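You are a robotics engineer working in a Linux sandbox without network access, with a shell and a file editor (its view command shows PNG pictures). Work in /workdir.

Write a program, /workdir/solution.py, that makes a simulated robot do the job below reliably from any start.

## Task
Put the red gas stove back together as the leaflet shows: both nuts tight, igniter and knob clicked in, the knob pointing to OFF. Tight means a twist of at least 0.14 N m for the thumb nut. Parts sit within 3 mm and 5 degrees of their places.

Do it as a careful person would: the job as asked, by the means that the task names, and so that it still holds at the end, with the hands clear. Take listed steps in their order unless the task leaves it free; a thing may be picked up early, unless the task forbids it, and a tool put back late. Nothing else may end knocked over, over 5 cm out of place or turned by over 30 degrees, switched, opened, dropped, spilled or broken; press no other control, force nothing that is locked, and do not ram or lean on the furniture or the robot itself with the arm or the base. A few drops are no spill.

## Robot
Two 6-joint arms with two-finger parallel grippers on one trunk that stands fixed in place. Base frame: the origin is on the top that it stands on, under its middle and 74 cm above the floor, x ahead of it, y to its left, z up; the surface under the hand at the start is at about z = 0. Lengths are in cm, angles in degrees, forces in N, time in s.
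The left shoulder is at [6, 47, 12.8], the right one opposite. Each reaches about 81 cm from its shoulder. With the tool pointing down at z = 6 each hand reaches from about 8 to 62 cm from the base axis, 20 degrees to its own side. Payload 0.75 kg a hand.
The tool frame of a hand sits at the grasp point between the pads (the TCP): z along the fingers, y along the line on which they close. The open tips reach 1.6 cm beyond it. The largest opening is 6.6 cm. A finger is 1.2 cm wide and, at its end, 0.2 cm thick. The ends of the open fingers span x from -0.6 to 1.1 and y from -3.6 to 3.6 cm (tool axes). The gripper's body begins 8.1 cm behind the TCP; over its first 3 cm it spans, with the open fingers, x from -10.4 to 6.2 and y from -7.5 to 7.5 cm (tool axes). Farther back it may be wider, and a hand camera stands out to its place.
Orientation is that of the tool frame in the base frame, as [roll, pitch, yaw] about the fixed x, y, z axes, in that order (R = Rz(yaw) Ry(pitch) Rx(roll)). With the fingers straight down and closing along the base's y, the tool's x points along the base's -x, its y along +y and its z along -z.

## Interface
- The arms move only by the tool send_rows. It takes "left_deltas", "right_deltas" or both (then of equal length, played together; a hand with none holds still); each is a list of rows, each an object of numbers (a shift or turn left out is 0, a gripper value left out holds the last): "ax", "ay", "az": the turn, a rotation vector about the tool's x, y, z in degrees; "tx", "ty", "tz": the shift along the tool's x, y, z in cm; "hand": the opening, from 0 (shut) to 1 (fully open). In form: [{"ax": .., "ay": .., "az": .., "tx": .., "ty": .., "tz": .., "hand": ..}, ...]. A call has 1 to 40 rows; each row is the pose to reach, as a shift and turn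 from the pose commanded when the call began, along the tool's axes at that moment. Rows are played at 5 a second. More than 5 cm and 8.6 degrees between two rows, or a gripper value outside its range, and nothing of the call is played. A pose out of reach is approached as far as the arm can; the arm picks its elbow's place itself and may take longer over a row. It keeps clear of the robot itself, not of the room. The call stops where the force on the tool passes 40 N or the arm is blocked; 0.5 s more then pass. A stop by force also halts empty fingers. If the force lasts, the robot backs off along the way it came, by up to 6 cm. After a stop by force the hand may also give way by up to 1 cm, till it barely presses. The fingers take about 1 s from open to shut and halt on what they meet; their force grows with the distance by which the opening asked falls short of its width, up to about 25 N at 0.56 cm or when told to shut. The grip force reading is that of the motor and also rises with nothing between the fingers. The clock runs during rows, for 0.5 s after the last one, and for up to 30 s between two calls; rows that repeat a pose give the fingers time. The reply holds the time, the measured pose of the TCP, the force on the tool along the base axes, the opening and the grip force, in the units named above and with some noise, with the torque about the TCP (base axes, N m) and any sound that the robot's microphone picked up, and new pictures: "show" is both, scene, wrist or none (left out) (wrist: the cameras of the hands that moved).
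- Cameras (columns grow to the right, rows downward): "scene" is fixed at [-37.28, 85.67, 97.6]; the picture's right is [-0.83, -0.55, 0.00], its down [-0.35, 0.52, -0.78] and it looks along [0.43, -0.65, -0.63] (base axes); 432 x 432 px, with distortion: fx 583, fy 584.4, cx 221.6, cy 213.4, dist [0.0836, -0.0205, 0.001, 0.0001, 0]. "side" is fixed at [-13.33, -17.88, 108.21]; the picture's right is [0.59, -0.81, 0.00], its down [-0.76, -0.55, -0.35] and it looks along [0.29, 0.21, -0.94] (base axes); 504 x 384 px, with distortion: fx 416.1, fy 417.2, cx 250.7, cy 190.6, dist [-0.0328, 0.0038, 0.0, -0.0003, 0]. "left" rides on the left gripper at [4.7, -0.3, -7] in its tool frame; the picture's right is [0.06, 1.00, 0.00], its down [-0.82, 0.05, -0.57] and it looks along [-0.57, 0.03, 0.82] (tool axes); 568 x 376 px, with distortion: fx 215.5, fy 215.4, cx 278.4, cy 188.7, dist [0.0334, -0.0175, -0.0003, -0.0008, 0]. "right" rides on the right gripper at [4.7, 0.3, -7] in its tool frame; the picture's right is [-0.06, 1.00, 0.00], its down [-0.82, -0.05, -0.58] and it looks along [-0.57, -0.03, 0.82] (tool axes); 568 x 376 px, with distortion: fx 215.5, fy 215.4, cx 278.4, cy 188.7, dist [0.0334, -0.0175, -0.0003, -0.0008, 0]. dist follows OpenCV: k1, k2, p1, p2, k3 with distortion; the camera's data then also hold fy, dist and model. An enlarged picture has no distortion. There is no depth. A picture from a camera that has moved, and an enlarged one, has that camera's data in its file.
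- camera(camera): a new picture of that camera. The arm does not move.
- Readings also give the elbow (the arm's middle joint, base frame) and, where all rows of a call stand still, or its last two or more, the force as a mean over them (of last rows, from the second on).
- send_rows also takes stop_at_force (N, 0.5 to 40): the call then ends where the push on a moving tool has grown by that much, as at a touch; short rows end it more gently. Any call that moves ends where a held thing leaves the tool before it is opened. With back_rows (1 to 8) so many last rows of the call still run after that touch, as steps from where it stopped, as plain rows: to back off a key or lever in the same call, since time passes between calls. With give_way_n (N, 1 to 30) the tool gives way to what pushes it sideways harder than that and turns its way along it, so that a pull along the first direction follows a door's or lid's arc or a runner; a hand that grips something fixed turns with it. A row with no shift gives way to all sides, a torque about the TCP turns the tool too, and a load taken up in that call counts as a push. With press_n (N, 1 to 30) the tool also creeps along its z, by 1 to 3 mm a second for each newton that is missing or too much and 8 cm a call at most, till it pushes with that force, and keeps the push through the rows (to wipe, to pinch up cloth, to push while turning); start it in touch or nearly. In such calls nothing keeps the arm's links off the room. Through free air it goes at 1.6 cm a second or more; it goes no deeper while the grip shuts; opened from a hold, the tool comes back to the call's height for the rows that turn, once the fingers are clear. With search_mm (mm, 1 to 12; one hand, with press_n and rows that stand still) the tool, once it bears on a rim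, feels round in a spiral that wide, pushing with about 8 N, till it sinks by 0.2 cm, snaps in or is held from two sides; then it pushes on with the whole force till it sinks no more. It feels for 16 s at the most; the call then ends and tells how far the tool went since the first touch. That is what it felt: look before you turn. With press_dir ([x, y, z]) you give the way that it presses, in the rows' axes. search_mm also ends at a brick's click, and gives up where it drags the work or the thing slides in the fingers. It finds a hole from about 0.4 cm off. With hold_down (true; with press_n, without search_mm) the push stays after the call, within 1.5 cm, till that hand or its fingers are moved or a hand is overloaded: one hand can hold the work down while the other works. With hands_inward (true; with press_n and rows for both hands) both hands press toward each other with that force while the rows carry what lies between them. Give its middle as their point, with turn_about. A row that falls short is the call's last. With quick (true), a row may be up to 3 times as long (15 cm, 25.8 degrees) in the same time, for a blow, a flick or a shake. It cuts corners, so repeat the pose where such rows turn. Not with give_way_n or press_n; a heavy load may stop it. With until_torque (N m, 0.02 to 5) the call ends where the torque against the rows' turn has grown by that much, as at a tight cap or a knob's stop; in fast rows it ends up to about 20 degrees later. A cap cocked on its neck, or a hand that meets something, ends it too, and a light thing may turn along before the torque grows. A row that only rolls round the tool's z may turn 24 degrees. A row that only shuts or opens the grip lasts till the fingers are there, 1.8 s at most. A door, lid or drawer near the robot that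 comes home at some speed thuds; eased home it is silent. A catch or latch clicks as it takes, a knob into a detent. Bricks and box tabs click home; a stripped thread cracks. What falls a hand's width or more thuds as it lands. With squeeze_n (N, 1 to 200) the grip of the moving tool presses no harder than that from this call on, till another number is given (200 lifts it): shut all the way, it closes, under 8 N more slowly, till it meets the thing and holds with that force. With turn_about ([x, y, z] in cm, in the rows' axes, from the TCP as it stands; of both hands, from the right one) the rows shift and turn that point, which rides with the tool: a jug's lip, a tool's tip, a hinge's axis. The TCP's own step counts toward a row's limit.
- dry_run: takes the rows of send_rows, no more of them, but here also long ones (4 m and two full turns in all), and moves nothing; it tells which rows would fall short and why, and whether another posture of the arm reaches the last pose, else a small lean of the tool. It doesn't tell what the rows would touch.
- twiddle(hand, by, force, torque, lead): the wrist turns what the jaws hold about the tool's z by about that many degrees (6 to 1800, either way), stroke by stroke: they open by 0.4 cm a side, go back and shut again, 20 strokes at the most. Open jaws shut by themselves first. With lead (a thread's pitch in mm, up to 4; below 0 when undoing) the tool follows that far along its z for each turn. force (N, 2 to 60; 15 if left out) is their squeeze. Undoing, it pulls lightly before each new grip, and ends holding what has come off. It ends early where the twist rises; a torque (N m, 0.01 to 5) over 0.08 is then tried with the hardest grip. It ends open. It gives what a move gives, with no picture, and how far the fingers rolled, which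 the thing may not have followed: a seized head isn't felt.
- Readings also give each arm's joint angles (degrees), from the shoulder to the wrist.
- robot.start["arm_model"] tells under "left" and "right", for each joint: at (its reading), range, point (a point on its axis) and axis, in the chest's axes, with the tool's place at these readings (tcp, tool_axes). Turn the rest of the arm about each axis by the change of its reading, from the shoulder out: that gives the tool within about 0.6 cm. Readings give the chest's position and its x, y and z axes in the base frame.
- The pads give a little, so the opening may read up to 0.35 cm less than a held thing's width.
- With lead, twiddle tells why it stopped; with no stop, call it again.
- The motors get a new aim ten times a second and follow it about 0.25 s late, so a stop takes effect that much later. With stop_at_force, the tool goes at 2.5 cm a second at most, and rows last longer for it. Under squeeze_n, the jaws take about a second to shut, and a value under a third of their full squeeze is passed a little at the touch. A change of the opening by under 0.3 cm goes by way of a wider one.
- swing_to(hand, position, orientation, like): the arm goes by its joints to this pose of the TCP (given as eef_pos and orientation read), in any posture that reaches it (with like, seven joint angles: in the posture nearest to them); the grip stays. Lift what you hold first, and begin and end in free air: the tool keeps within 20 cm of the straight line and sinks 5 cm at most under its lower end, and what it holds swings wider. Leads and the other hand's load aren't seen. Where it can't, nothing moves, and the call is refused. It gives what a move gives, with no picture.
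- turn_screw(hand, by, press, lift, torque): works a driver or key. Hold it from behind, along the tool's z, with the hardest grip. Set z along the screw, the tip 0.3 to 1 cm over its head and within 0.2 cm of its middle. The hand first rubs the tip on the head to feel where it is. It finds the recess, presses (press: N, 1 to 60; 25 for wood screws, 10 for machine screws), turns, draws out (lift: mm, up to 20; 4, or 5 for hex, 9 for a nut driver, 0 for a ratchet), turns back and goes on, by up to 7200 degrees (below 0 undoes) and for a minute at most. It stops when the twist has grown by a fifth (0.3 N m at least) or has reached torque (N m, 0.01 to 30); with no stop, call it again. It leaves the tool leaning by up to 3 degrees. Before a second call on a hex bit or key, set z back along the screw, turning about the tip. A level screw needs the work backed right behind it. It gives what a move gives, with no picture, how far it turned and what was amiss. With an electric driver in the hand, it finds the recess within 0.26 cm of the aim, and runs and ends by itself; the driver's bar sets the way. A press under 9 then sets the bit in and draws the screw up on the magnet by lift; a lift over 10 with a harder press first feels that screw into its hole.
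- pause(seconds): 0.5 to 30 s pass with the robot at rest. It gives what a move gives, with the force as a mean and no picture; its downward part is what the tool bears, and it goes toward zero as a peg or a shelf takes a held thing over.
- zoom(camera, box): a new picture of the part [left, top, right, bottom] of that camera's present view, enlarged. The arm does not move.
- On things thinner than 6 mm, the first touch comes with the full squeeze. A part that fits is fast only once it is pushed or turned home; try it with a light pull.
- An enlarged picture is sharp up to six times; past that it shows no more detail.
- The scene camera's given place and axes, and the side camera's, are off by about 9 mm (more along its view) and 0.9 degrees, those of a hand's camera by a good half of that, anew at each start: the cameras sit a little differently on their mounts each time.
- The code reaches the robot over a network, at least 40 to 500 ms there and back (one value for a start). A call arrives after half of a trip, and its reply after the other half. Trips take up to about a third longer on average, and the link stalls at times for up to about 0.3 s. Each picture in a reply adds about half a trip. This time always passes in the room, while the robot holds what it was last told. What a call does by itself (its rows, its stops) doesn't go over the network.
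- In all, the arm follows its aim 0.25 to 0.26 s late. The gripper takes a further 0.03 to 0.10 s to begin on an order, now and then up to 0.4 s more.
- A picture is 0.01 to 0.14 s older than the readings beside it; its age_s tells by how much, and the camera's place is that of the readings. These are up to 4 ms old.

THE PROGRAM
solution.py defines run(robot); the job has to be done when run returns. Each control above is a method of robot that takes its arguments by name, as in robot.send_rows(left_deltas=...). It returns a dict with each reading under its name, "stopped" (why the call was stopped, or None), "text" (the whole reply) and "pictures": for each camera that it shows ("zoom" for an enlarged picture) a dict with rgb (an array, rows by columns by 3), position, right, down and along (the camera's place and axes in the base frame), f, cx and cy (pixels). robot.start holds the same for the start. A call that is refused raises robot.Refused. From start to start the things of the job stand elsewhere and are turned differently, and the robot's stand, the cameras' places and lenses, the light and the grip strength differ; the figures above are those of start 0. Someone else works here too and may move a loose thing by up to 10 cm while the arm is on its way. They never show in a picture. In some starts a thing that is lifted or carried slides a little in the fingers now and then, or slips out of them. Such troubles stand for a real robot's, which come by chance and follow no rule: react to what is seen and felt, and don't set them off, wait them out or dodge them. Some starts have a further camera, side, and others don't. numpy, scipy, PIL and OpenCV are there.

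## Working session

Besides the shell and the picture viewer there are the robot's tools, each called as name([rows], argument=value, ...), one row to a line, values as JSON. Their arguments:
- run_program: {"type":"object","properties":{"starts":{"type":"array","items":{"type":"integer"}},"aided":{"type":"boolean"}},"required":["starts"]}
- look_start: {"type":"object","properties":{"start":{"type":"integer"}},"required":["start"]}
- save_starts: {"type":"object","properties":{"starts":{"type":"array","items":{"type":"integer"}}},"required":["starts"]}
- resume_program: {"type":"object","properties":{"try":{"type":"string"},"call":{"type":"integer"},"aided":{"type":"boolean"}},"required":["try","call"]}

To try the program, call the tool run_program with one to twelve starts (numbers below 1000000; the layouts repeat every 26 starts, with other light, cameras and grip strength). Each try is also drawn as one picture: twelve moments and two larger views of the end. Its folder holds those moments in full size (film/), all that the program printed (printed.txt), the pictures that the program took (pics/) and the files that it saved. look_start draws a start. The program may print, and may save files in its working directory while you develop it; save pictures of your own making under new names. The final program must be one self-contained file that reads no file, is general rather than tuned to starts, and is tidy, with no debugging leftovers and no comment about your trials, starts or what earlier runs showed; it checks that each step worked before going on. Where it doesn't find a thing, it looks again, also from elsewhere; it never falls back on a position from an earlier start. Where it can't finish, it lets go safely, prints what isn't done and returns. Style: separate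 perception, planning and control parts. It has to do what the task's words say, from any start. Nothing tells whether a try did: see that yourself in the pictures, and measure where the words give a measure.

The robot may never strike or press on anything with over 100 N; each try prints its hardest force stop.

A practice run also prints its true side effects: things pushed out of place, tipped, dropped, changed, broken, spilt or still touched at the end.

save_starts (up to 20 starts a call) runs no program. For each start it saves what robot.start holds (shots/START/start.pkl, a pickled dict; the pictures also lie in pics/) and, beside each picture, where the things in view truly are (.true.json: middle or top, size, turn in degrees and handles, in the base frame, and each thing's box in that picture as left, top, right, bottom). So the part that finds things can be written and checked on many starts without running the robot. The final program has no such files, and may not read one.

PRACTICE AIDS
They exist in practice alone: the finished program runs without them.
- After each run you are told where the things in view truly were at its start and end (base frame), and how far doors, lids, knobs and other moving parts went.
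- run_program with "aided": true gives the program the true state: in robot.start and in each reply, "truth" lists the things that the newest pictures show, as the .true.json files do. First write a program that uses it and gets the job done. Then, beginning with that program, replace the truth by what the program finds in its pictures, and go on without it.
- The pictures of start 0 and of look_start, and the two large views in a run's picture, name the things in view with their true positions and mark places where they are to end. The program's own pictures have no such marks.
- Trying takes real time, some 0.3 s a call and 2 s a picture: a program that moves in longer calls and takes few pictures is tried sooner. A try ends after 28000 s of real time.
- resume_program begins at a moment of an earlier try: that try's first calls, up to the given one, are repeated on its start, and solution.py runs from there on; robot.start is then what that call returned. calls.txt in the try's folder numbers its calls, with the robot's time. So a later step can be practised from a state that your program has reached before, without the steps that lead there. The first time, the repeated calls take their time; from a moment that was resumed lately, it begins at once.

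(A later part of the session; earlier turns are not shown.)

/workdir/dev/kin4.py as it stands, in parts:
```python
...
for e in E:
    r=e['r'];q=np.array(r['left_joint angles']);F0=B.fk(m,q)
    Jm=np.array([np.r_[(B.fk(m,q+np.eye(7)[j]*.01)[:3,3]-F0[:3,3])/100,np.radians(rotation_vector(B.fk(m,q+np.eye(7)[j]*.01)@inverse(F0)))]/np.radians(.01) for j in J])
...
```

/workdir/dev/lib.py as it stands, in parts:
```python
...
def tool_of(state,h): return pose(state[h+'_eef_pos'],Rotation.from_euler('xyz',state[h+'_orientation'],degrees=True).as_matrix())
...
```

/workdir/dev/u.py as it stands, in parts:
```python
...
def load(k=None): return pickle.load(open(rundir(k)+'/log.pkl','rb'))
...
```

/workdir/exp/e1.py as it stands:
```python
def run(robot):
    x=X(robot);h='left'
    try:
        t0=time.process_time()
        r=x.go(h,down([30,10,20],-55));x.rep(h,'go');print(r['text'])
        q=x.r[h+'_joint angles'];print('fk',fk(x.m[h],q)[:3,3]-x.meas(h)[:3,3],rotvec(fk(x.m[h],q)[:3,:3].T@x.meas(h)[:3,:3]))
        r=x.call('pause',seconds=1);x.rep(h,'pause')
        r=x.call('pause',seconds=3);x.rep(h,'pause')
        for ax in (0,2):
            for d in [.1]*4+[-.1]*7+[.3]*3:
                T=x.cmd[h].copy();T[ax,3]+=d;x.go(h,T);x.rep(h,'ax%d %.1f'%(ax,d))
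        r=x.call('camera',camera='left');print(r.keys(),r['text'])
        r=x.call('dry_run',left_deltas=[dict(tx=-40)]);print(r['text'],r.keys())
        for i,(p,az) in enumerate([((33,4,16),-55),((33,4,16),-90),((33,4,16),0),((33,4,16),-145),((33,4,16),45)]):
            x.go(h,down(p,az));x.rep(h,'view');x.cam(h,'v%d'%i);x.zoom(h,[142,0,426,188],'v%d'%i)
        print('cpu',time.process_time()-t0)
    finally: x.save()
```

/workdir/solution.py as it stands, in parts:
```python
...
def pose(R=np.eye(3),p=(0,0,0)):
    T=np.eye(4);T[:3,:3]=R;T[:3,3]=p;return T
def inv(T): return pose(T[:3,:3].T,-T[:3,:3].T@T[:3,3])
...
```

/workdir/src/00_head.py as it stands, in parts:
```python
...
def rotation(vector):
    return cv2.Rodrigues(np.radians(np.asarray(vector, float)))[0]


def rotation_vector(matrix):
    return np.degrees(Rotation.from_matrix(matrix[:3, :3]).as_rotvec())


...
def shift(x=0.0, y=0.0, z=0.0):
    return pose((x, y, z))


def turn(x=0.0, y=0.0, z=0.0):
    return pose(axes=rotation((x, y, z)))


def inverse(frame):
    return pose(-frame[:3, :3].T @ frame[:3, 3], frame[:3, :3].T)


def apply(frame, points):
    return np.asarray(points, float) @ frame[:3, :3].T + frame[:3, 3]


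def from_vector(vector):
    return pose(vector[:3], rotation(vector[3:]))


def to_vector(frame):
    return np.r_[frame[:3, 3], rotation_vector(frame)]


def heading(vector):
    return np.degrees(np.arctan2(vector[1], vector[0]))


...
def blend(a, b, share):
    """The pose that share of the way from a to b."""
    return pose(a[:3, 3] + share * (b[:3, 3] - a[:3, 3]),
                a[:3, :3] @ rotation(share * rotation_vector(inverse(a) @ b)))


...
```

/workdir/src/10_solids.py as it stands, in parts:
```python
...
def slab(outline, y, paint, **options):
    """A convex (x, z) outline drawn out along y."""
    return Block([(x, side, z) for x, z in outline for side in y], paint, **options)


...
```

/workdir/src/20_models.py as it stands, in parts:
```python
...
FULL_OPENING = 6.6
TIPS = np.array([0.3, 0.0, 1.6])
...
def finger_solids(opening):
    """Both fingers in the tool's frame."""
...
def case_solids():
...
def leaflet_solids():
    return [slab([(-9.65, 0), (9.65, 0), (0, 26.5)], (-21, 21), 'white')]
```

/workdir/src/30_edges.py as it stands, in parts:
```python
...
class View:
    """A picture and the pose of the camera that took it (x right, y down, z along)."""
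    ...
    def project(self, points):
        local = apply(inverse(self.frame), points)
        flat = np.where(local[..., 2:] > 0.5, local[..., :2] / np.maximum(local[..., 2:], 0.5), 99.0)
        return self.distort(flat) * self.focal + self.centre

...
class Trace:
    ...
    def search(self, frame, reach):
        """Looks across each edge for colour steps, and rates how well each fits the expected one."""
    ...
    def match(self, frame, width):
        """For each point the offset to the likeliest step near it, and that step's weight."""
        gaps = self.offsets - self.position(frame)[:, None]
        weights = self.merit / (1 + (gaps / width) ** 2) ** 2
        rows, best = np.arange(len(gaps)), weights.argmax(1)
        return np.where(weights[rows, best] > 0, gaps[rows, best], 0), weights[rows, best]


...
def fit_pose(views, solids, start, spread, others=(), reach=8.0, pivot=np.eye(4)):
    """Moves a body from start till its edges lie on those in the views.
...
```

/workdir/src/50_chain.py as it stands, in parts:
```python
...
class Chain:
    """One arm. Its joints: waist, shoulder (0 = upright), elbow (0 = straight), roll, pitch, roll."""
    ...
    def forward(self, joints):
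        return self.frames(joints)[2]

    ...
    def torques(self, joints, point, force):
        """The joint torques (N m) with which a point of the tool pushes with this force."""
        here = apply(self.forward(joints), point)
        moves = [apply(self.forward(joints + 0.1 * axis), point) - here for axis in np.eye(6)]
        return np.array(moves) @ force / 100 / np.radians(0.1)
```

View /workdir/view/a.png

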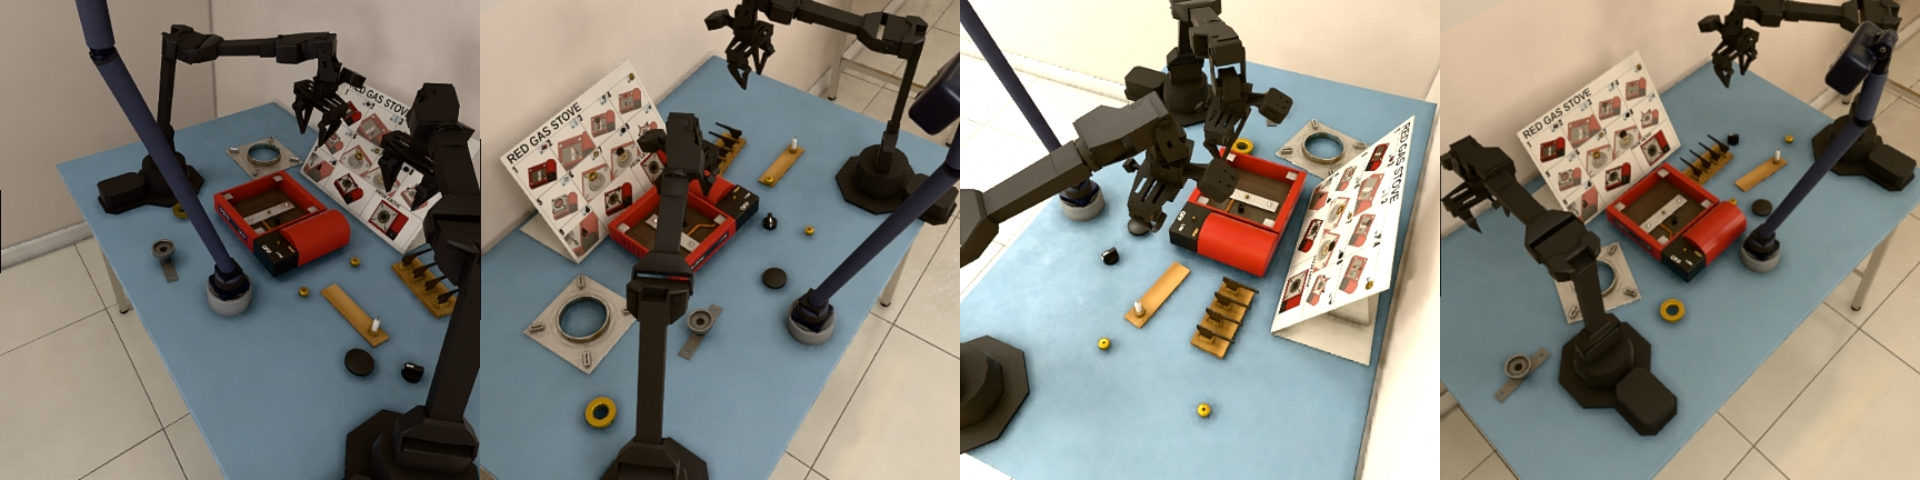

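```bash
cd /workdir; python3 - <<'E'
s=open('/workdir/src/20_models.py').read()
s=s.replace('''    return [slab([(-9.65, 0), (9.65, 0), (0, 26.5)], (-21, 21), 'white')]''','''    """The origin is at the middle of its foot; it leans toward +x."""
    return [slab([(0, 0), (0.4, 0), (13.6, 26.3), (13.2, 26.5)], (-21, 21), 'white')]''')
open('/workdir/src/20_models.py','w').write(s)
E
cat > src/70_arm.py <<'E'


# ======================================================================================
# Control: one arm
# ======================================================================================

class Trouble(Exception):
    """A step did not go as it should."""


class Arm:
    """Moves one hand to true poses, allowing for its calibration and for the friction in its joints."""

    STIFFNESS = np.radians([43.0, 265.0, 227.0, 10.0, 37.0, 10.4])  # N m per degree
    ROW_SHIFT, ROW_TURN = 4.6, 8.0

    def __init__(self, robot, side):
        self.robot, self.side = robot, side
        self.chain = Chain(robot.start['arm_model'][side], np.array(robot.start['chest position']))
        self.offsets = np.zeros(6)
        self.learnt = np.zeros((2, 6))
        self.note(robot.start)
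        self.mount = inverse(self.read) @ View(robot.start['pictures'][side]).frame
        self.command = self.joints.copy()

    def note(self, reply):
        axes = Rotation.from_euler('xyz', reply[self.side + '_orientation'], degrees=True).as_matrix()
        self.read = pose(reply[self.side + '_eef_pos'], axes)
        self.joints = self.chain.solve(self.read)
        self.opening = reply[self.side + '_width']
        self.grip_force = reply[self.side + '_grasp_force']
        self.reply = reply

    @property
    def tool(self):
        return self.chain.forward(self.joints + self.offsets)

    def solve(self, tool):
        """The joint readings at which the tool truly has this pose."""
        return self.chain.solve(tool) - self.offsets

    # ---- friction ----

    def lags(self, joints):
        """How far each joint comes to rest from its command, after moving up (row 0) or down (row 1)."""
        lifting = 1.0 + 2.4 * np.sin(np.radians(joints[1]))
        return self.learnt + [[-0.2, -0.3, -0.35, -0.2, 0.0, -0.25], [0.2, max(lifting, 0.1), 0.6, 0.2, 0.6, 0.25]]

    def aim(self, joints, motion):
        """The command that brings the joints here in the course of this motion."""
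        up, down = self.lags(joints)
        share = np.clip(motion / 0.04, -1, 1)
        return joints - (up + down) / 2 - share * (up - down) / 2

    def learn(self, goal, motion):
        moved = np.flatnonzero(np.abs(motion) >= 0.04)
        self.learnt[(motion[moved] < 0).astype(int), moved] += 0.8 * np.clip((self.joints - goal)[moved], -0.6, 0.6)
        self.learnt = np.clip(self.learnt, -1.5, 1.5)

    # ---- calls ----

    def send(self, commands, opening=None, **options):
        """Plays joint commands as rows, adding rows where a step is too long for one."""
        steps, last = [], self.command
        for command in commands:
            count = 1
            while True:
                between = [last + (command - last) * n / count for n in range(count + 1)]
                frames = [self.chain.forward(joints) for joints in between]
                moves = np.array([to_vector(inverse(a) @ b) for a, b in zip(frames, frames[1:])])
                sizes = np.linalg.norm(moves.reshape(-1, 2, 3), axis=2)
                if (sizes <= (self.ROW_SHIFT, self.ROW_TURN)).all():
                    break
                count += 1
            steps += between[1:]
            last = command
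        for first in range(0, len(steps), 40):
            back = inverse(self.chain.forward(self.command))
            rows = [dict(zip(('tx', 'ty', 'tz', 'ax', 'ay', 'az'), map(float, to_vector(back @ self.chain.forward(step)))))
                    for step in steps[first:first + 40]]
            if opening is not None:
                rows = [dict(row, hand=float(np.clip(opening / FULL_OPENING, 0, 1))) for row in rows]
            self.note(self.robot.send_rows(**{self.side + '_deltas': rows}, **options))
            self.command = steps[first:first + 40][-1]
            if self.reply['stopped'] or 'out of reach' in self.reply['text']:
                reason = self.reply['stopped'] or 'out of reach'
                self.swing(self.joints)
                raise Trouble(f'the {self.side} arm stopped: {reason}')

    def swing(self, joints):
        """Goes by the joints to an absolute command; rows count from there on."""
        tool = self.chain.forward(joints)
        angles = Rotation.from_matrix(tool[:3, :3]).as_euler('xyz', degrees=True)
        self.note(self.robot.swing_to(hand=self.side, position=tool[:3, 3].tolist(), orientation=angles.tolist(),
                                      like=[0, 0, 0, 90, 0, 90, 0]))
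        self.command = np.array(joints, float)

    def follow(self, path, opening=None, free=True, hold=1, **options):
        """Runs through joint readings, then eases the command so that nothing creeps on."""
        path = [self.joints, *path]
        commands = [self.aim(b, b - a) for a, b in zip(path, path[1:])]
        motion = path[-1] - path[-2]
        if len(path) > 2:
            commands.insert(0, self.aim(path[0], path[1] - path[0]))
        self.send(commands + commands[-1:] * hold + [self.aim(path[-1], 0 * motion)], opening, **options)
        if free:
            self.learn(path[-1], motion)

    def line(self, start, end, step):
        """Joint readings along a straight line, about step cm apart."""
        move = to_vector(inverse(start) @ end)
        count = int(max(np.linalg.norm(move[:3]) / step, np.linalg.norm(move[3:]) / 7)) + 1
        return [self.solve(blend(start, end, n / count)) for n in range(1, count + 1)]

    def move(self, goal, step=1.5, **options):
        self.follow(self.line(self.tool, goal, step), **options)

    def error(self, goal, point=TIPS):
        """Where a point of the tool is, less where it would be at the goal."""
        return apply(self.tool, point) - apply(goal, point)

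    def settle(self, goal, point=TIPS, within=0.05, tries=5):
        """Corrects the pose till the point is that near its goal across, and twice that in height."""
        for _ in range(tries):
            error = self.error(goal, point)
            askew = np.linalg.norm(rotation_vector(inverse(goal) @ self.tool))
            if np.hypot(*error[:2]) < within and abs(error[2]) < 2 * within and askew < 0.7:
                return True
            self.follow([self.solve(goal)], hold=2)
        return False

    def grip(self, opening):
        self.send([self.command] * 2, opening)

    # ---- camera ----

    def view(self, picture):
        return View(picture, self.tool @ self.mount)

    def look(self):
        return self.view(self.robot.camera(camera=self.side)['pictures'][self.side])
E
cat > src/40_calibration.py <<'E'


# ======================================================================================
# Perception: calibrating an arm and its camera
# ======================================================================================

def best_fit(views, solids, starts, spread, others=(), reach=8.0, enough=0.75, **options):
    """The best of the fits from several starts; the first that is good enough ends the search."""
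    best = None
    for start in starts:
        fit = fit_pose(views, solids, start, spread, others, reach, **options)
        if best is None or fit.support * np.sqrt(fit.points) > best.support * np.sqrt(best.points):
            best = fit
        if best.support >= enough:
            break
    return best


def around(frame, step):
    """The frame itself, then eight frames beside it."""
    moves = sorted(itertools.product((0, -step, step), repeat=2), key=np.linalg.norm)
    return [frame @ shift(*move) for move in moves]


def find_fingers(pictures, mount, opening):
    """The camera's pose in the tool's frame, from the fingers' outline in pictures taken at several places."""
    tool = shift(z=50) @ turn(x=180)
    brightest = np.max([picture['rgb'] for picture in pictures], axis=0)
    view = View(dict(pictures[0], rgb=brightest), tool @ mount)
    fit = best_fit([view], finger_solids(opening), around(tool, 0.6), (0.5, 0.5, 0.5, 0.5, 0.5, 0.5),
                   reach=12, enough=1.0)
    return inverse(fit.frame) @ view.frame, fit


def whitener(information, floor):
    """Turns a pose's error into independent errors of unit size."""
    covariance = np.linalg.inv(information) + np.diag(np.repeat(floor, 3) ** 2.0)
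    return np.linalg.cholesky(np.linalg.inv(covariance)).T


def calibrate(chain, mount, finger_fit, sightings, stove):
    """Joint offsets, camera mount and stove pose that best explain (joints, stove in camera, fit) sightings."""
    doubt = np.r_[0.5, 0.5, 0.5, 1.5, 1.5, 1.5, np.full(6, np.inf), np.inf, np.inf, 0.1, 0.05, 0.05, np.inf]
    finger_weight = whitener(finger_fit.information, (0.03, 0.05))
    weights = [whitener(fit.information, (0.05, 0.12)) for _, _, fit in sightings]

    def errors(state):
        camera = inverse(from_vector(state[6:12])) @ mount
        placed = stove @ from_vector(state[12:])
        seen = [weight @ to_vector(inverse(chain.forward(joints + state[:6]) @ camera @ sight) @ placed)
                for (joints, sight, _), weight in zip(sightings, weights)]
        return np.concatenate([state / doubt, finger_weight @ state[6:12], *seen])

    result = least_squares(errors, np.zeros(18), loss='soft_l1', f_scale=2.0)
    state, misfits = result.x, np.linalg.norm(result.fun[24:].reshape(-1, 6), axis=1)
    return state[:6], inverse(from_vector(state[6:12])) @ mount, stove @ from_vector(state[12:]), misfits
E
cat > exp/harness.py <<'E'


# ---- development harness ----
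import pickle, time, base64, zlib
np.set_printoptions(precision=2, suppress=True, linewidth=200)
class Logged:
    def __init__(s, robot):
        s._r = robot; s.start = robot.start; s.Refused = robot.Refused; s.log = []; s.tag = ''; s.n = 0; s.state = {}
    def __getattr__(s, name):
        def call(**k):
            r = getattr(s._r, name)(**k); s.n += 1
            s.state.update({a: b for a, b in r.items() if a not in ('pictures', 'truth', 'text')})
            s.log.append(dict(name=name, tag=s.tag, args=k, r=r, state=dict(s.state)))
            return r
        return call
    def save(s): pickle.dump(s.log, open('log.pkl', 'wb'))
def down(p, az=0, tilt=0): return pose(p) @ turn(z=az) @ turn(y=180 - tilt)
def dump(name, fit, scale=1):
    for k, t in enumerate(fit.traces):
        im = t.view.rgb.copy(); uv = t.view.project(apply(fit.frame, t.points)); w = t.match(fit.frame, 1.5)[1]
        for p, q in zip(uv, w): cv2.circle(im, tuple(int(round(c * 16)) for c in p), 12, (0, 255, 0) if q > .15 else (255, 0, 255), -1, cv2.LINE_AA, 4)
        cv2.imwrite(f'fit_{name}_{k}.png', im[:, :, ::-1])
E
cat > exp/e5.py <<'E'
STOVE8=shift(33,.2)@turn(z=-90)@shift(-4.7)
def cal(R,arm,stove):
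    d=heading(stove[:3,3]-arm.chain.shoulder);u=rotation(d*UP)[:,0];c=stove[:3,3];S=[];P=[];case=case_solids()
    for k,(back,az,tilt,z) in enumerate([(9,0,0,20),(9,75,0,19),(9,-75,0,19),(17,0,15,22)]):
        T=down(c-back*u+z*UP,d+az,tilt)
        if az: T=pose(T[:3,3]+0*T[:3,0],T[:3,:3])
        R.tag='cal';arm.follow(list(np.linspace(arm.joints,arm.solve(T),6)[1:]),show='wrist');p=arm.reply['pictures'][arm.side];P.append(p);v=arm.view(p)
        f=best_fit([v],case,around(stove,1.2),(2,2,2,4,4,4),[(finger_solids(6.6),arm.tool)],16,enough=.6)
        print('cal',arm.side,'err',arm.joints-arm.solve(T),'sup %.2f'%f.support,f.points,to_vector(inverse(stove)@f.frame));dump(f'cal{arm.side}{k}',f)
        S.append((arm.joints.copy(),inverse(v.frame)@f.frame,f))
    m,ff=find_fingers(P,arm.mount,arm.opening);dump('fing'+arm.side,ff);print('fingers',ff.support,to_vector(arm.mount@inverse(m)))
    off,m2,st,mis=calibrate(arm.chain,m,ff,S,stove);print('off',off,'mount',to_vector(m@inverse(m2)),'stove',to_vector(inverse(stove)@st),'mis',mis)
    arm.offsets,arm.mount=off,m2;return st
def park(arm):
    s=1 if arm.side=='left' else -1
    arm.follow(list(np.linspace(arm.joints,arm.solve(down(arm.chain.shoulder*[1,1,0]+[25,6*s,22],14*s)),6)[1:]))
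def run(robot):
    R=Logged(robot);rng=np.random.default_rng(0)
    try:
        A={h:Arm(R,h) for h in('left','right')}
        for h,a in A.items(): a.swing(a.solve(down(a.chain.shoulder*[1,1,0]+[25,0,25],0)))
        for h in('right','left'):
            a=A[h];st=cal(R,a,STOVE8)
            if h=='right': park(a)
        a=A['left']
        for base in [down((33,5,13),-55),down((28,52,8),0)]:
            if base[1,3]>30: park(a)
            a.move(base,3)
            for i in range(8):
                T=pose(rng.normal(0,[.3,.3,.3]))@base;out=[]
                for k in range(3):
                    R.tag='settle';a.follow([a.solve(T)],hold=2);out.append(a.error(T));qe=a.joints-a.solve(T)
                    if k==0: out.append(qe)
                a.note(R.pause(seconds=1.5));out.append(a.error(T));print(*out)
                if i%2:
                    T2=shift(z=-1)@T;a.move(T2,.34);print('   down',a.error(T2),a.joints-a.solve(T2));a.move(T,.34);print('   up  ',a.error(T),a.joints-a.solve(T))
            print('learnt',a.learnt)
        T=down((28,52,3.5),0);a.move(T,1.5);a.grip(0.6)
        for z in np.arange(2.3,.6,-.2):
            T=down((28,52,z),0);a.follow([a.solve(T)],free=False,hold=2);print('z %.1f'%z,a.tool[:3,3],a.joints-a.command,a.reply['left_ft_force'],a.reply['left_wrist_torque'])
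        q=a.joints.copy()
        for F in (4,8,12,16,20,25):
            R.tag='press';a.send([a.aim(q,0*q)+a.chain.torques(q,TIPS,-F*UP)/a.STIFFNESS]*4);print('F',F,a.tool[:3,3],a.joints-a.command,a.reply['left_ft_force'],a.reply['left_wrist_torque'])
        a.move(down((28,52,8),0))
    finally: R.save()
E
cat > mk.sh <<'E'
#!/bin/bash
cat /workdir/src/*.py /workdir/exp/harness.py "$@" > /workdir/solution.py; python3 -m py_compile /workdir/solution.py
E
chmod +x mk.sh; ./mk.sh exp/e5.py
```

```text
(no output)
```

run_program(starts=[8,34,60])

```text
start 8: the program crashed; ended at 205 s after 105 calls; force stops 1, the hardest at 56 N; side effects: none; picture: runs/009_start8/film.png
truly, at the start (base frame, cm): red stove case middle [33.0, 0.2, 4.3], turned -90.0 degrees; burner body middle [15.5, 29.5, 2.4], turned 28.0 degrees; drip plate middle [38.9, 30.2, 1.0], turned -6.0 degrees; flame ring middle [14.8, 3.3, 0.9], turned -76.0 degrees; burner cap middle [10.6, -10.0, 0.8], turned 152.0 degrees; pan prong middle [44.1, -19.5, 3.4], turned 177.0 degrees; pan prong middle [43.9, -23.5, 3.4], turned 177.0 degrees; pan prong middle [43.8, -27.5, 3.4], turned 177.0 degrees; pan prong middle [43.6, -31.5, 3.4], turned 177.0 degrees; igniter middle [30.8, -32.4, 3.6], turned -106.0 degrees; stove knob middle [13.9, -20.9, 1.4], turned -149.0 degrees; thumb nut middle [48.1, -6.2, 0.8], turned 138.0 degrees; thumb nut middle [19.9, -43.4, 0.8], turned -5.0 degrees; parts board middle [32.5, -26.7, 1.0], turned -106.0 degrees; prong rack middle [42.9, -25.5, 1.2], turned -93.0 degrees
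truly, at the end (base frame, cm): red stove case middle [33.0, 0.2, 4.3], turned -90.0 degrees; burner body middle [15.5, 29.5, 2.4], turned 28.0 degrees; drip plate middle [38.9, 30.2, 1.0], turned -6.0 degrees; flame ring middle [14.8, 3.3, 0.9], turned -76.0 degrees; burner cap middle [10.6, -10.0, 0.8], turned 152.0 degrees; pan prong middle [44.1, -19.5, 3.4], turned 177.0 degrees; pan prong middle [43.9, -23.5, 3.4], turned 177.0 degrees; pan prong middle [43.8, -27.5, 3.4], turned 177.0 degrees; pan prong middle [43.6, -31.5, 3.4], turned 177.0 degrees; igniter middle [30.8, -32.4, 3.6], turned -106.0 degrees; stove knob middle [13.9, -20.9, 1.4], turned -149.0 degrees; thumb nut middle [48.1, -6.2, 0.8], turned 138.0 degrees; thumb nut middle [19.9, -43.4, 0.8], turned -5.0 degrees; parts board middle [32.5, -26.7, 1.0], turned -106.0 degrees; prong rack middle [42.9, -25.5, 1.2], turned -93.0 degrees
] [ 0.03  0.11 -0.02]
[-0.01 -0.07 -0.1 ] [-0.18  0.13  0.11  0.02 -0.17 -0.23] [ 0.03 -0.01  0.1 ] [-0.02 -0.03 -0.04] [-0.   -0.02 -0.02]
   down [0.01 0.01 0.05] [ 0.05 -0.06 -0.06 -0.04  0.1   0.08]
   up   [-0.   -0.06 -0.11] [-0.01  0.33 -0.05 -0.16  0.03  0.03]
[ 0.   -0.1  -0.03] [-0.17  0.16 -0.09 -0.08  0.14 -0.45] [ 0.01 -0.03  0.  ] [0.02 0.05 0.  ] [0.03 0.05 0.  ]
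[-0.01  0.05 -0.05] [ 0.17  0.01  0.09 -0.04 -0.17  0.15] [-0.01  0.06 -0.02] [ 0.05 -0.01  0.04] [ 0.07 -0.    0.05]
   down [0.03 0.06 0.07] [ 0.01 -0.1  -0.08  0.16  0.06 -0.07]
   up   [-0.04  0.04  0.03] [ 0.09 -0.25  0.14  0.04 -0.08  0.12]
learnt [[ 0.18  0.14  0.21  0.16 -0.42  0.2 ]
 [-0.13  0.44  0.43 -0.15 -0.32 -0.29]]
z 2.3 [27.92 51.93  2.26] [-0.01  0.68  0.58 -0.11 -0.03  0.15] [-2.0, -0.8, -1.8] [0.07, -0.2, -0.06]
z 2.1 [28.03 51.97  2.05] [ 0.05  0.86  0.42 -0.16 -0.14  0.36] [0.5, 0.0, -0.8] [-0.07, 0.07, 0.03]
z 1.9 [28.15 51.97  1.88] [-0.17  0.93  0.27  0.07 -0.2  -0.12] [2.7, 0.0, -0.8] [0.04, 0.06, -0.07]
z 1.7 [28.13 51.97  1.68] [-0.14  0.84  0.37  0.03 -0.31 -0.14] [1.1, -0.9, -3.6] [0.09, -0.2, -0.04]
z 1.5 [28.15 51.94  1.65] [-0.18  0.5   0.28 -0.01  0.03 -0.26] [2.5, -0.2, 1.4] [0.01, -0.04, 0.0]
z 1.3 [28.14 51.94  1.63] [ 0.02  0.12  0.21 -0.33  0.45  0.18] [-3.2, -1.3, 10.8] [0.09, -0.01, -0.03]
z 1.1 [28.14 51.92  1.61] [-0.1  -0.29  0.17 -0.23  0.79 -0.01] [-9.9, -2.5, 19.7] [-0.02, 0.1, 0.02]
Traceback (most recent call last):
  File "solution.py", line 851, in run
    T=down((28,52,z),0);a.follow([a.solve(T)],free=False,hold=2);print('z %.1f'%z,a.tool[:3,3],a.joints-a.command,a.reply['left_ft_force'],a.reply['left_wrist_torque'])
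                        ~~~~~~~~^^^^^^^^^^^^^^^^^^^^^^^^^^^^^^^^
  File "solution.py", line 753, in follow
    self.send(commands + commands[-1:] * hold + [self.aim(path[-1], 0 * motion)], opening, **options)
    ~~~~~~~~~^^^^^^^^^^^^^^^^^^^^^^^^^^^^^^^^^^^^^^^^^^^^^^^^^^^^^^^^^^^^^^^^^^^^^^^^^^^^^^^^^^^^^^^^
  File "solution.py", line 736, in send
    raise Trouble(f'the {self.side} arm stopped: {reason}')
<run_path>.Trouble: the left arm stopped: stopped in row 3 (left hand): the force on the tool passed its limit at 56 N (the readings are from after the stop); the commanded pose is now the measured one

start 34: the program crashed; ended at 203 s after 105 calls; force stops 1, the hardest at 53 N; side effects: none; picture: runs/009_start34/film.png
truly, at the start (base frame, cm): red stove case middle [33.0, 0.2, 4.3], turned -90.0 degrees; burner body middle [15.5, 29.5, 2.4], turned 28.0 degrees; drip plate middle [38.9, 30.2, 1.0], turned -6.0 degrees; flame ring middle [14.8, 3.3, 0.9], turned -76.0 degrees; burner cap middle [10.6, -10.0, 0.8], turned 152.0 degrees; pan prong middle [44.1, -19.5, 3.4], turned 177.0 degrees; pan prong middle [43.9, -23.5, 3.4], turned 177.0 degrees; pan prong middle [43.8, -27.5, 3.4], turned 177.0 degrees; pan prong middle [43.6, -31.5, 3.4], turned 177.0 degrees; igniter middle [30.8, -32.4, 3.6], turned -106.0 degrees; stove knob middle [13.9, -20.9, 1.4], turned -149.0 degrees; thumb nut middle [48.1, -6.2, 0.8], turned 138.0 degrees; thumb nut middle [19.9, -43.4, 0.8], turned -5.0 degrees; parts board middle [32.5, -26.7, 1.0], turned -106.0 degrees; prong rack middle [42.9, -25.5, 1.2], turned -93.0 degrees
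truly, at the end (base frame, cm): red stove case middle [33.0, 0.2, 4.3], turned -90.0 degrees; burner body middle [15.5, 29.5, 2.4], turned 28.0 degrees; drip plate middle [38.9, 30.2, 1.0], turned -6.0 degrees; flame ring middle [14.8, 3.3, 0.9], turned -76.0 degrees; burner cap middle [10.6, -10.0, 0.8], turned 152.0 degrees; pan prong middle [44.1, -19.5, 3.4], turned 177.0 degrees; pan prong middle [43.9, -23.5, 3.4], turned 177.0 degrees; pan prong middle [43.8, -27.5, 3.4], turned 177.0 degrees; pan prong middle [43.6, -31.5, 3.4], turned 177.0 degrees; igniter middle [30.8, -32.4, 3.6], turned -106.0 degrees; stove knob middle [13.9, -20.9, 1.4], turned -149.0 degrees; thumb nut middle [48.1, -6.2, 0.8], turned 138.0 degrees; thumb nut middle [19.9, -43.4, 0.8], turned -5.0 degrees; parts board middle [32.5, -26.7, 1.0], turned -106.0 degrees; prong rack middle [42.9, -25.5, 1.2], turned -93.0 degrees
-0.   -0.08] [-0.09  0.01 -0.07]
[-0.09  0.05 -0.08] [ 0.23  0.12  0.06 -0.06  0.07  0.22] [0.15 0.09 0.06] [0.04 0.01 0.09] [0.04 0.01 0.09]
   down [0.05 0.05 0.06] [ 0.03  0.04 -0.18  0.09  0.15 -0.22]
   up   [-0.2  -0.01 -0.1 ] [-0.07 -0.05  0.28  0.19  0.08 -0.21]
[-0.    0.01 -0.02] [ 0.05  0.08 -0.03 -0.02  0.01  0.14] [-0.01  0.   -0.03] [0.02 0.01 0.02] [0.01 0.01 0.01]
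[-0.18  0.03 -0.06] [ 0.26 -0.11  0.23 -0.09  0.09  0.36] [ 0.06 -0.05  0.01] [ 0.03 -0.02  0.01] [ 0.04 -0.01  0.03]
   down [0.05 0.02 0.17] [-0.09 -0.22 -0.18  0.13  0.24 -0.17]
   up   [ 0.05 -0.   -0.13] [-0.21  0.27  0.05  0.21 -0.3  -0.36]
learnt [[ 0.23 -0.06  0.14  0.08 -0.32  0.14]
 [-0.18  0.57  0.34 -0.12 -0.19 -0.28]]
z 2.3 [27.93 51.89  2.26] [-0.19  0.63  0.48 -0.13  0.09 -0.01] [-2.1, 0.4, -1.9] [-0.02, -0.04, 0.0]
z 2.1 [27.95 51.88  1.99] [-0.35  0.69  0.61  0.1  -0.24 -0.42] [-1.0, 0.4, -3.1] [0.0, -0.1, 0.0]
z 1.9 [28.16 51.92  1.85] [-0.41  0.84  0.29  0.17 -0.29 -0.53] [-0.2, 0.9, -2.4] [0.04, -0.12, 0.04]
z 1.7 [28.04 51.84  1.62] [-0.39  0.76  0.48 -0.09 -0.23 -0.21] [4.1, 0.7, 0.5] [-0.09, 0.13, 0.02]
z 1.5 [28.04 51.85  1.61] [-0.28  0.43  0.32 -0.24  0.29 -0.09] [-1.5, -1.8, 9.1] [-0.06, 0.0, -0.02]
z 1.3 [28.03 51.86  1.6 ] [-0.23  0.01  0.26 -0.27  0.68 -0.01] [-7.4, -3.6, 16.3] [-0.05, 0.15, -0.02]
z 1.1 [28.03 51.85  1.59] [-0.21 -0.4   0.19 -0.31  1.07  0.04] [-6.7, -3.2, 21.2] [0.06, 0.24, 0.02]
Traceback (most recent call last):
  File "solution.py", line 851, in run
    T=down((28,52,z),0);a.follow([a.solve(T)],free=False,hold=2);print('z %.1f'%z,a.tool[:3,3],a.joints-a.command,a.reply['left_ft_force'],a.reply['left_wrist_torque'])
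                        ~~~~~~~~^^^^^^^^^^^^^^^^^^^^^^^^^^^^^^^^
  File "solution.py", line 753, in follow
    self.send(commands + commands[-1:] * hold + [self.aim(path[-1], 0 * motion)], opening, **options)
    ~~~~~~~~~^^^^^^^^^^^^^^^^^^^^^^^^^^^^^^^^^^^^^^^^^^^^^^^^^^^^^^^^^^^^^^^^^^^^^^^^^^^^^^^^^^^^^^^^
  File "solution.py", line 736, in send
    raise Trouble(f'the {self.side} arm stopped: {reason}')
<run_path>.Trouble: the left arm stopped: stopped in row 3 (left hand): the force on the tool passed its limit at 53 N (the readings are from after the stop); the commanded pose is now the measured one

start 60: the program crashed; ended at 197 s after 105 calls; force stops 1, the hardest at 47 N; side effects: none; picture: runs/009_start60/film.png
truly, at the start (base frame, cm): red stove case middle [33.0, 0.2, 4.3], turned -90.0 degrees; burner body middle [15.4, 29.5, 2.4], turned 28.0 degrees; drip plate middle [38.9, 30.2, 1.0], turned -6.0 degrees; flame ring middle [14.8, 3.3, 0.9], turned -76.0 degrees; burner cap middle [10.6, -10.0, 0.8], turned 152.0 degrees; pan prong middle [44.1, -19.5, 3.4], turned 177.0 degrees; pan prong middle [43.9, -23.5, 3.4], turned 177.0 degrees; pan prong middle [43.8, -27.5, 3.4], turned 177.0 degrees; pan prong middle [43.6, -31.5, 3.4], turned 177.0 degrees; igniter middle [30.8, -32.4, 3.6], turned -106.0 degrees; stove knob middle [13.9, -20.9, 1.4], turned -149.0 degrees; thumb nut middle [48.1, -6.2, 0.8], turned 138.0 degrees; thumb nut middle [19.9, -43.4, 0.8], turned -5.0 degrees; parts board middle [32.5, -26.7, 1.0], turned -106.0 degrees; prong rack middle [42.9, -25.5, 1.2], turned -93.0 degrees
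truly, at the end (base frame, cm): red stove case middle [33.0, 0.2, 4.3], turned -90.0 degrees; burner body middle [15.4, 29.5, 2.4], turned 28.0 degrees; drip plate middle [38.9, 30.2, 1.0], turned -6.0 degrees; flame ring middle [14.8, 3.3, 0.9], turned -76.0 degrees; burner cap middle [10.6, -10.0, 0.8], turned 152.0 degrees; pan prong middle [44.1, -19.5, 3.4], turned 177.0 degrees; pan prong middle [43.9, -23.5, 3.4], turned 177.0 degrees; pan prong middle [43.8, -27.5, 3.4], turned 177.0 degrees; pan prong middle [43.6, -31.5, 3.4], turned 177.0 degrees; igniter middle [30.8, -32.4, 3.6], turned -106.0 degrees; stove knob middle [13.9, -20.9, 1.4], turned -149.0 degrees; thumb nut middle [48.1, -6.2, 0.8], turned 138.0 degrees; thumb nut middle [19.9, -43.4, 0.8], turned -5.0 degrees; parts board middle [32.5, -26.7, 1.0], turned -106.0 degrees; prong rack middle [42.9, -25.5, 1.2], turned -93.0 degrees
14 -0.02 -0.01]
[-0.16 -0.09 -0.04] [-0.18  0.09  0.03  0.06  0.38 -0.43] [ 0.06 -0.03  0.02] [0.1  0.03 0.02] [0.1  0.02 0.02]
   down [0.12 0.09 0.06] [ 0.09  0.02 -0.15  0.08 -0.09  0.08]
   up   [-0.01 -0.03  0.04] [-0.12 -0.1  -0.01  0.05  0.09 -0.26]
[ 0.08 -0.06  0.05] [-0.07 -0.05 -0.07 -0.15 -0.02  0.  ] [ 0.02  0.06 -0.03] [-0.04 -0.03 -0.02] [-0.02 -0.03 -0.01]
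[ 0.11 -0.03 -0.06] [-0.08  0.33 -0.15 -0.08 -0.11  0.34] [ 0.01 -0.04 -0.  ] [ 0.01 -0.01  0.02] [ 0.02 -0.01  0.02]
   down [-0.13  0.04 -0.03] [-0.06 -0.06  0.12  0.29  0.11 -0.4 ]
   up   [0.04 0.11 0.13] [ 0.34 -0.34  0.   -0.12 -0.09  0.68]
learnt [[ 0.1   0.14  0.07  0.18 -0.15  0.74]
 [-0.02  0.61  0.14 -0.37 -0.39 -0.06]]
z 2.3 [28.   51.91  2.22] [-0.1   1.04  0.05 -0.22  0.26  0.19] [-1.4, 0.6, -1.3] [-0.06, 0.07, 0.02]
z 2.1 [28.15 51.96  2.19] [-0.03  0.64  0.03 -0.28  0.07 -0.09] [-2.0, -1.1, -1.6] [0.01, -0.24, 0.02]
z 1.9 [28.   52.01  1.79] [-0.04  1.18 -0.    0.07  0.24 -0.24] [1.1, -0.6, -3.3] [0.05, -0.18, 0.03]
z 1.7 [28.08 52.09  1.82] [ 0.22  0.39  0.24 -0.1  -0.1   0.26] [-2.0, -0.7, 1.6] [0.04, 0.12, -0.03]
z 1.5 [28.11 52.05  1.68] [ 0.    0.37  0.1   0.07  0.14 -0.09] [-4.9, -0.3, 6.2] [0.08, -0.05, -0.02]
z 1.3 [28.11 52.08  1.67] [ 0.18 -0.01 -0.   -0.11  0.56  0.33] [-3.1, -0.9, 17.4] [-0.07, 0.37, -0.01]
z 1.1 [28.1  52.07  1.66] [ 0.08 -0.4  -0.1   0.03  1.02  0.12] [-6.8, 0.8, 24.8] [-0.05, 0.38, -0.03]
Traceback (most recent call last):
  File "solution.py", line 851, in run
    T=down((28,52,z),0);a.follow([a.solve(T)],free=False,hold=2);print('z %.1f'%z,a.tool[:3,3],a.joints-a.command,a.reply['left_ft_force'],a.reply['left_wrist_torque'])
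                        ~~~~~~~~^^^^^^^^^^^^^^^^^^^^^^^^^^^^^^^^
  File "solution.py", line 753, in follow
    self.send(commands + commands[-1:] * hold + [self.aim(path[-1], 0 * motion)], opening, **options)
    ~~~~~~~~~^^^^^^^^^^^^^^^^^^^^^^^^^^^^^^^^^^^^^^^^^^^^^^^^^^^^^^^^^^^^^^^^^^^^^^^^^^^^^^^^^^^^^^^^
  File "solution.py", line 736, in send
    raise Trouble(f'the {self.side} arm stopped: {reason}')
<run_path>.Trouble: the left arm stopped: stopped in row 3 (left hand): the force on the tool passed its limit at 47 N (the readings are from after the stop); the commanded pose is now the measured one
```

```bash
cd /workdir; grep -h -E "^(cal|fingers|off)" runs/009_start8/printed.txt; grep -h -E "^(fingers|off)" runs/009_start34/printed.txt runs/009_start60/printed.txt; sed -n 13,32p runs/009_start8/printed.txt;  sed -n 13,32p runs/009_start60/printed.txt; cat runs/009_start8/calls.txt | sed -n '30,34p' | cut -c1-200
```

```text
cal right err [ 0.05  0.72 -0.47  0.   -0.25 -0.14] sup 0.79 544 [-0.61  0.48 -0.31  0.16  0.09 -1.79]
cal right err [-0.02  0.26  0.25 -0.09 -0.06  0.07] sup 0.84 595 [-1.04  0.07 -0.16  0.41  0.77 -1.76]
cal right err [ 0.01 -0.03  0.32 -0.04 -0.51 -0.19] sup 0.83 558 [-0.03  0.06 -0.31 -0.91  0.52 -1.81]
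cal right err [ 0.1   0.56 -0.   -0.05 -0.16  0.21] sup 0.78 509 [-0.53  0.6  -0.03 -0.44  0.04 -2.14]
fingers 0.881578947368421 [-0.37 -0.27  0.09  0.35 -0.   -0.15]
off [ 0.   -0.33  0.18 -0.63  0.62 -1.08] mount [-0.01 -0.01  0.01  0.17  0.42  0.1 ] stove [-0.02 -0.03 -0.   -0.   -0.   -0.85] mis [1.18 0.8  1.8  1.72]
cal left err [-0.34  0.11  0.59  0.1  -0.4  -0.06] sup 0.74 508 [ 1.21 -0.39  0.23 -0.67 -1.59 -1.76]
cal left err [ 0.09  0.    0.45 -0.04 -0.24  0.08] sup 0.95 446 [ 0.35 -0.39  0.45 -1.16 -1.06 -1.98]
cal left err [ 0.15  0.02 -0.41  0.1   0.   -0.17] sup 0.78 606 [ 1.16 -1.08  0.47 -0.89 -0.84 -1.93]
cal left err [ 0.12  0.85 -0.19  0.08 -0.06 -0.32] sup 0.75 461 [ 1.06 -0.51  0.62 -0.6  -0.56 -1.79]
fingers 0.9333333333333333 [-0.48  0.16 -0.44 -0.14 -0.33  0.61]
off [ 0.   -0.15  0.1   1.36  0.28 -1.22] mount [-0.03  0.    0.01  0.15  0.29  0.1 ] stove [-0.11  0.09  0.01 -0.    0.   -0.09] mis [2.91 1.75 1.53 1.37]
fingers 0.39080459770114945 [ 0.97 -0.11 -0.52  0.54  0.27 -0.46]
off [-0.   -0.74 -0.07 -0.66  1.34 -1.39] mount [ 0.01 -0.    0.02  0.27 -0.01  0.17] stove [ 0.21 -0.18 -0.06  0.    0.01 -0.62] mis [1.64 0.88 2.02 2.74]
fingers 0.89375 [ 0.13  0.04 -0.01 -0.09 -0.19  0.06]
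off [-0.   -0.08  0.07  1.28  0.42 -1.08] mount [-0.01 -0.    0.01 -0.07  0.27 -0.03] stove [-0.15 -0.01  0.01 -0.    0.   -0.08] mis [4.55 2.22 1.54 1.39]
fingers 0.7894736842105263 [-0.42  0.02  0.12  0.14 -0.14  0.08]
off [-0.   -0.27  0.17 -0.62  0.66 -1.12] mount [-0.01 -0.01  0.01  0.2   0.35  0.12] stove [ 0.02 -0.05 -0.01 -0.   -0.   -0.9 ] mis [1.01 0.78 1.41 1.22]
fingers 0.8273809523809523 [ 0.31 -0.51 -0.52 -0.27 -0.49  0.71]
off [ 0.   -0.06 -0.1   1.32  0.53 -1.09] mount [-0.03 -0.01  0.01 -0.17  0.15 -0.09] stove [-0.13  0.04 -0.01 -0.   -0.   -0.12] mis [7.08 2.09 1.75 1.67]
[ 0.08  0.02 -0.16] [ 0.11  0.18 -0.   -0.05 -0.07  0.13] [0.15 0.03 0.29] [-0.04  0.01 -0.15] [-0.02  0.01 -0.12]
[ 0.06 -0.06  0.21] [-0.01 -0.1  -0.22  0.06  0.03 -0.01] [-0.16  0.12 -0.45] [0.03 0.01 0.15] [ 0.05 -0.    0.17]
   down [ 0.09 -0.04  0.19] [-0.01 -0.03 -0.31  0.16  0.15  0.02]
   up   [0.06 0.02 0.09] [ 0.09 -0.14  0.08 -0.04 -0.13  0.11]
[ 0.15 -0.21  0.2 ] [-0.01  0.13 -0.62  0.06 -0.   -0.08] [-0.03  0.07 -0.23] [0.11 0.02 0.11] [0.1  0.02 0.11]
[ 0.04 -0.05 -0.05] [ 0.03  0.06 -0.01 -0.04 -0.16 -0.04] [ 0.13 -0.05 -0.04] [-0.04  0.03  0.09] [-0.02  0.    0.13]
   down [-0.02  0.08 -0.18] [ 0.05  0.11  0.15 -0.06  0.02 -0.18]
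   up   [-0.01  0.07 -0.05] [ 0.05 -0.05  0.18 -0.05 -0.03  0.08]
[ 0.03  0.05 -0.03] [ 0.04  0.04 -0.    0.05  0.06  0.18] [ 0.07 -0.01  0.02] [ 0.05 -0.04  0.02] [ 0.04 -0.02  0.01]
[-0.15  0.13  0.18] [-0.08 -0.48  0.45  0.05  0.02  0.03] [ 0.01  0.03 -0.08] [ 0.05 -0.18 -0.12] [ 0.07 -0.17 -0.11]
   down [-0.02  0.06 -0.29] [-0.04  0.12  0.35  0.14 -0.27 -0.09]
   up   [ 0.05 -0.16  0.08] [-0.04 -0.   -0.14 -0.03 -0.26 -0.1 ]
[-0.14 -0.05 -0.15] [-0.19  0.04  0.22  0.05 -0.15 -0.26] [0.05 0.06 0.15] [-0.11 -0.01  0.01] [-0.04 -0.03  0.09]
[ 0.01 -0.01 -0.2 ] [-0.02  0.34 -0.19  0.05  0.15 -0.33] [0.02 0.05 0.11] [-0.02  0.03  0.26] [ 0.02 -0.02  0.26]
   down [0.03 0.   0.03] [ 0.05  0.12 -0.26 -0.05  0.25  0.19]
   up   [ 0.05  0.05 -0.13] [ 0.05  0.1   0.08  0.05 -0.06  0.15]
learnt [[-0.06  0.52  0.41  0.32 -0.29  0.16]
 [-0.13  0.18  0.19 -0.2  -0.37 -0.17]]
[0.11 0.02 0.06] [ 0.06  0.   -0.15 -0.09 -0.05 -0.  ] [-0.25 -0.05 -0.18] [-0.1   0.02 -0.11] [-0.07  0.04 -0.08]
[-0.08 -0.03 -0.12] [-0.01 -0.03  0.28 -0.02 -0.25 -0.12] [-0.04  0.07 -0.05] [-0.02  0.03  0.1 ] [-0.01  0.04  0.11]
[-0.04 -0.01  0.03] [-0.01 -0.   -0.04 -0.08  0.08  0.04] [ 0.04 -0.02  0.04] [-0.06 -0.   -0.17] [-0.06  0.01 -0.18]
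[-0.15  0.11 -0.21] [-0.04 -0.07  0.52 -0.09 -0.12  0.12] [ 0.05  0.   -0.15] [ 0.04 -0.11  0.29] [ 0.02 -0.09  0.24]
   down [-0.03  0.02  0.08] [ 0.02 -0.06 -0.06 -0.08  0.14 -0.09]
   up   [ 0.02 -0.02 -0.02] [ 0.03  0.02  0.01 -0.08 -0.09  0.29]
[0.23 0.   0.24] [ 0.17 -0.06 -0.35  0.12  0.07  0.32] [-0.25  0.01 -0.17] [ 0.01 -0.12 -0.04] [ 0.02 -0.11 -0.04]
[-0.04 -0.05 -0.08] [-0.12  0.01  0.15  0.13 -0.23 -0.27] [ 0.07  0.05 -0.06] [ 0.02  0.07 -0.01] [0.   0.04 0.03]
   down [-0.04 -0.03 -0.1 ] [-0.02  0.14 -0.03 -0.09  0.01 -0.12]
   up   [ 0.   -0.02  0.12] [-0.02 -0.13 -0.02  0.03 -0.02 -0.07]
[ 0.06 -0.01  0.05] [ 0.04  0.02 -0.13  0.02  0.03  0.02] [ 0.05 -0.    0.04] [-0.13  0.13 -0.21] [-0.12  0.11 -0.15]
[-0.06  0.02  0.02] [ 0.03 -0.08  0.1  -0.18  0.01  0.01] [-0.09 -0.03 -0.04] [-0.09 -0.04 -0.01] [-0.08 -0.04  0.01]
   down [-0.06 -0.04  0.11] [-0.05  0.08 -0.34 -0.09  0.39 -0.05]
   up   [ 0.   -0.08  0.19] [-0.06 -0.02 -0.33  0.03  0.18 -0.01]
[ 0.01 -0.17 -0.01] [-0.11  0.19 -0.3   0.02 -0.06 -0.15] [0.09 0.04 0.06] [ 0.07  0.08 -0.01] [ 0.06  0.09 -0.02]
[-0.08  0.12  0.1 ] [ 0.07 -0.32  0.34 -0.18  0.02 -0.07] [-0.07 -0.04 -0.07] [ 0.1  -0.06 -0.03] [ 0.08 -0.04 -0.08]
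   down [ 0.02  0.07 -0.09] [ 0.1   0.12 -0.03 -0.09  0.16  0.09]
   up   [ 0.07 -0.08  0.27] [ 0.01 -0.04 -0.45  0.03  0.24 -0.06]
learnt [[ 0.12  0.46 -0.1   0.13 -0.13  0.1 ]
 [ 0.04  0.25  0.13  0.08 -0.03 -0.22]]
[-0.07  0.03  0.03] [ 0.12 -0.22  0.13 -0.01  0.01  0.13] [-0.02  0.04  0.02] [ 0.02 -0.   -0.09] [ 0.05 -0.   -0.08]
[-0.09  0.02 -0.12] [ 0.34  0.12  0.17 -0.29 -0.1   0.28] [ 0.21 -0.01  0.02] [-0.17  0.04  0.03] [-0.12  0.04  0.06]
30 76.3 s pause
31 78.3 s send_rows
32 80.4 s send_rows
33 81.9 s send_rows
34 83.3 s send_rows
```

```bash
cd /workdir/dev; cat > lag2.py <<'E'
from lib import *
import matplotlib;matplotlib.use('Agg');import matplotlib.pyplot as plt
fig,ax=plt.subplots(4,6,figsize=(19,11))
for ri,s in enumerate((8,34,60)):
    L=load('009_start%d'%s);st=pickle.load(open('../shots/%d/start.pkl'%s,'rb'));c=Chain(st['arm_model']['left'],np.array(st['chest position']))
    cmd=None;prev=None;R=[]
    for e in L:
        a=e['args']
        if e['name']=='swing_to' and a['hand']=='left': cmd=pose(a['position'],Rotation.from_euler('xyz',a['orientation'],degrees=True).as_matrix())
        q=c.solve(tool_of(e['state'],'left'))
        if 'left_deltas' in a:
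            Q=[c.solve(cmd@from_vector([r[k] for k in('tx','ty','tz','ax','ay','az')])) for r in a['left_deltas']];cmd=c.forward(Q[-1])
            if e['tag']=='settle' and len(Q)==4 and q[1]+0>-90 and tool_of(e['state'],'left')[2,3]>4: R.append((prev,Q[0],q,Q[-1],np.array(e['r']['left_joint angles'])))
        prev=q
    for j in range(6):
        for far,row in((True,0),(False,2)):
            X=np.array([(r[1][j]-r[0][j],r[2][j]-r[0][j],r[2][j]-r[1][j],r[2][j]) for r in R if (r[2][1]>20)==far])
            ax[row,j].plot(X[:,0],X[:,1],'.');ax[row,j].grid(True)
            m=np.abs(X[:,1])>.06;ax[row+1,j].plot(X[m,3],X[m,2],'.');ax[row+1,j].grid(True)
plt.tight_layout();plt.savefig('../view/a.png',dpi=90)
E
python3 lag2.py
```

```text
Traceback (most recent call last):
  File "/workdir/dev/lag2.py", line 2, in <module>
    import matplotlib;matplotlib.use('Agg');import matplotlib.pyplot as plt
    ^^^^^^^^^^^^^^^^^
ModuleNotFoundError: No module named 'matplotlib'
```

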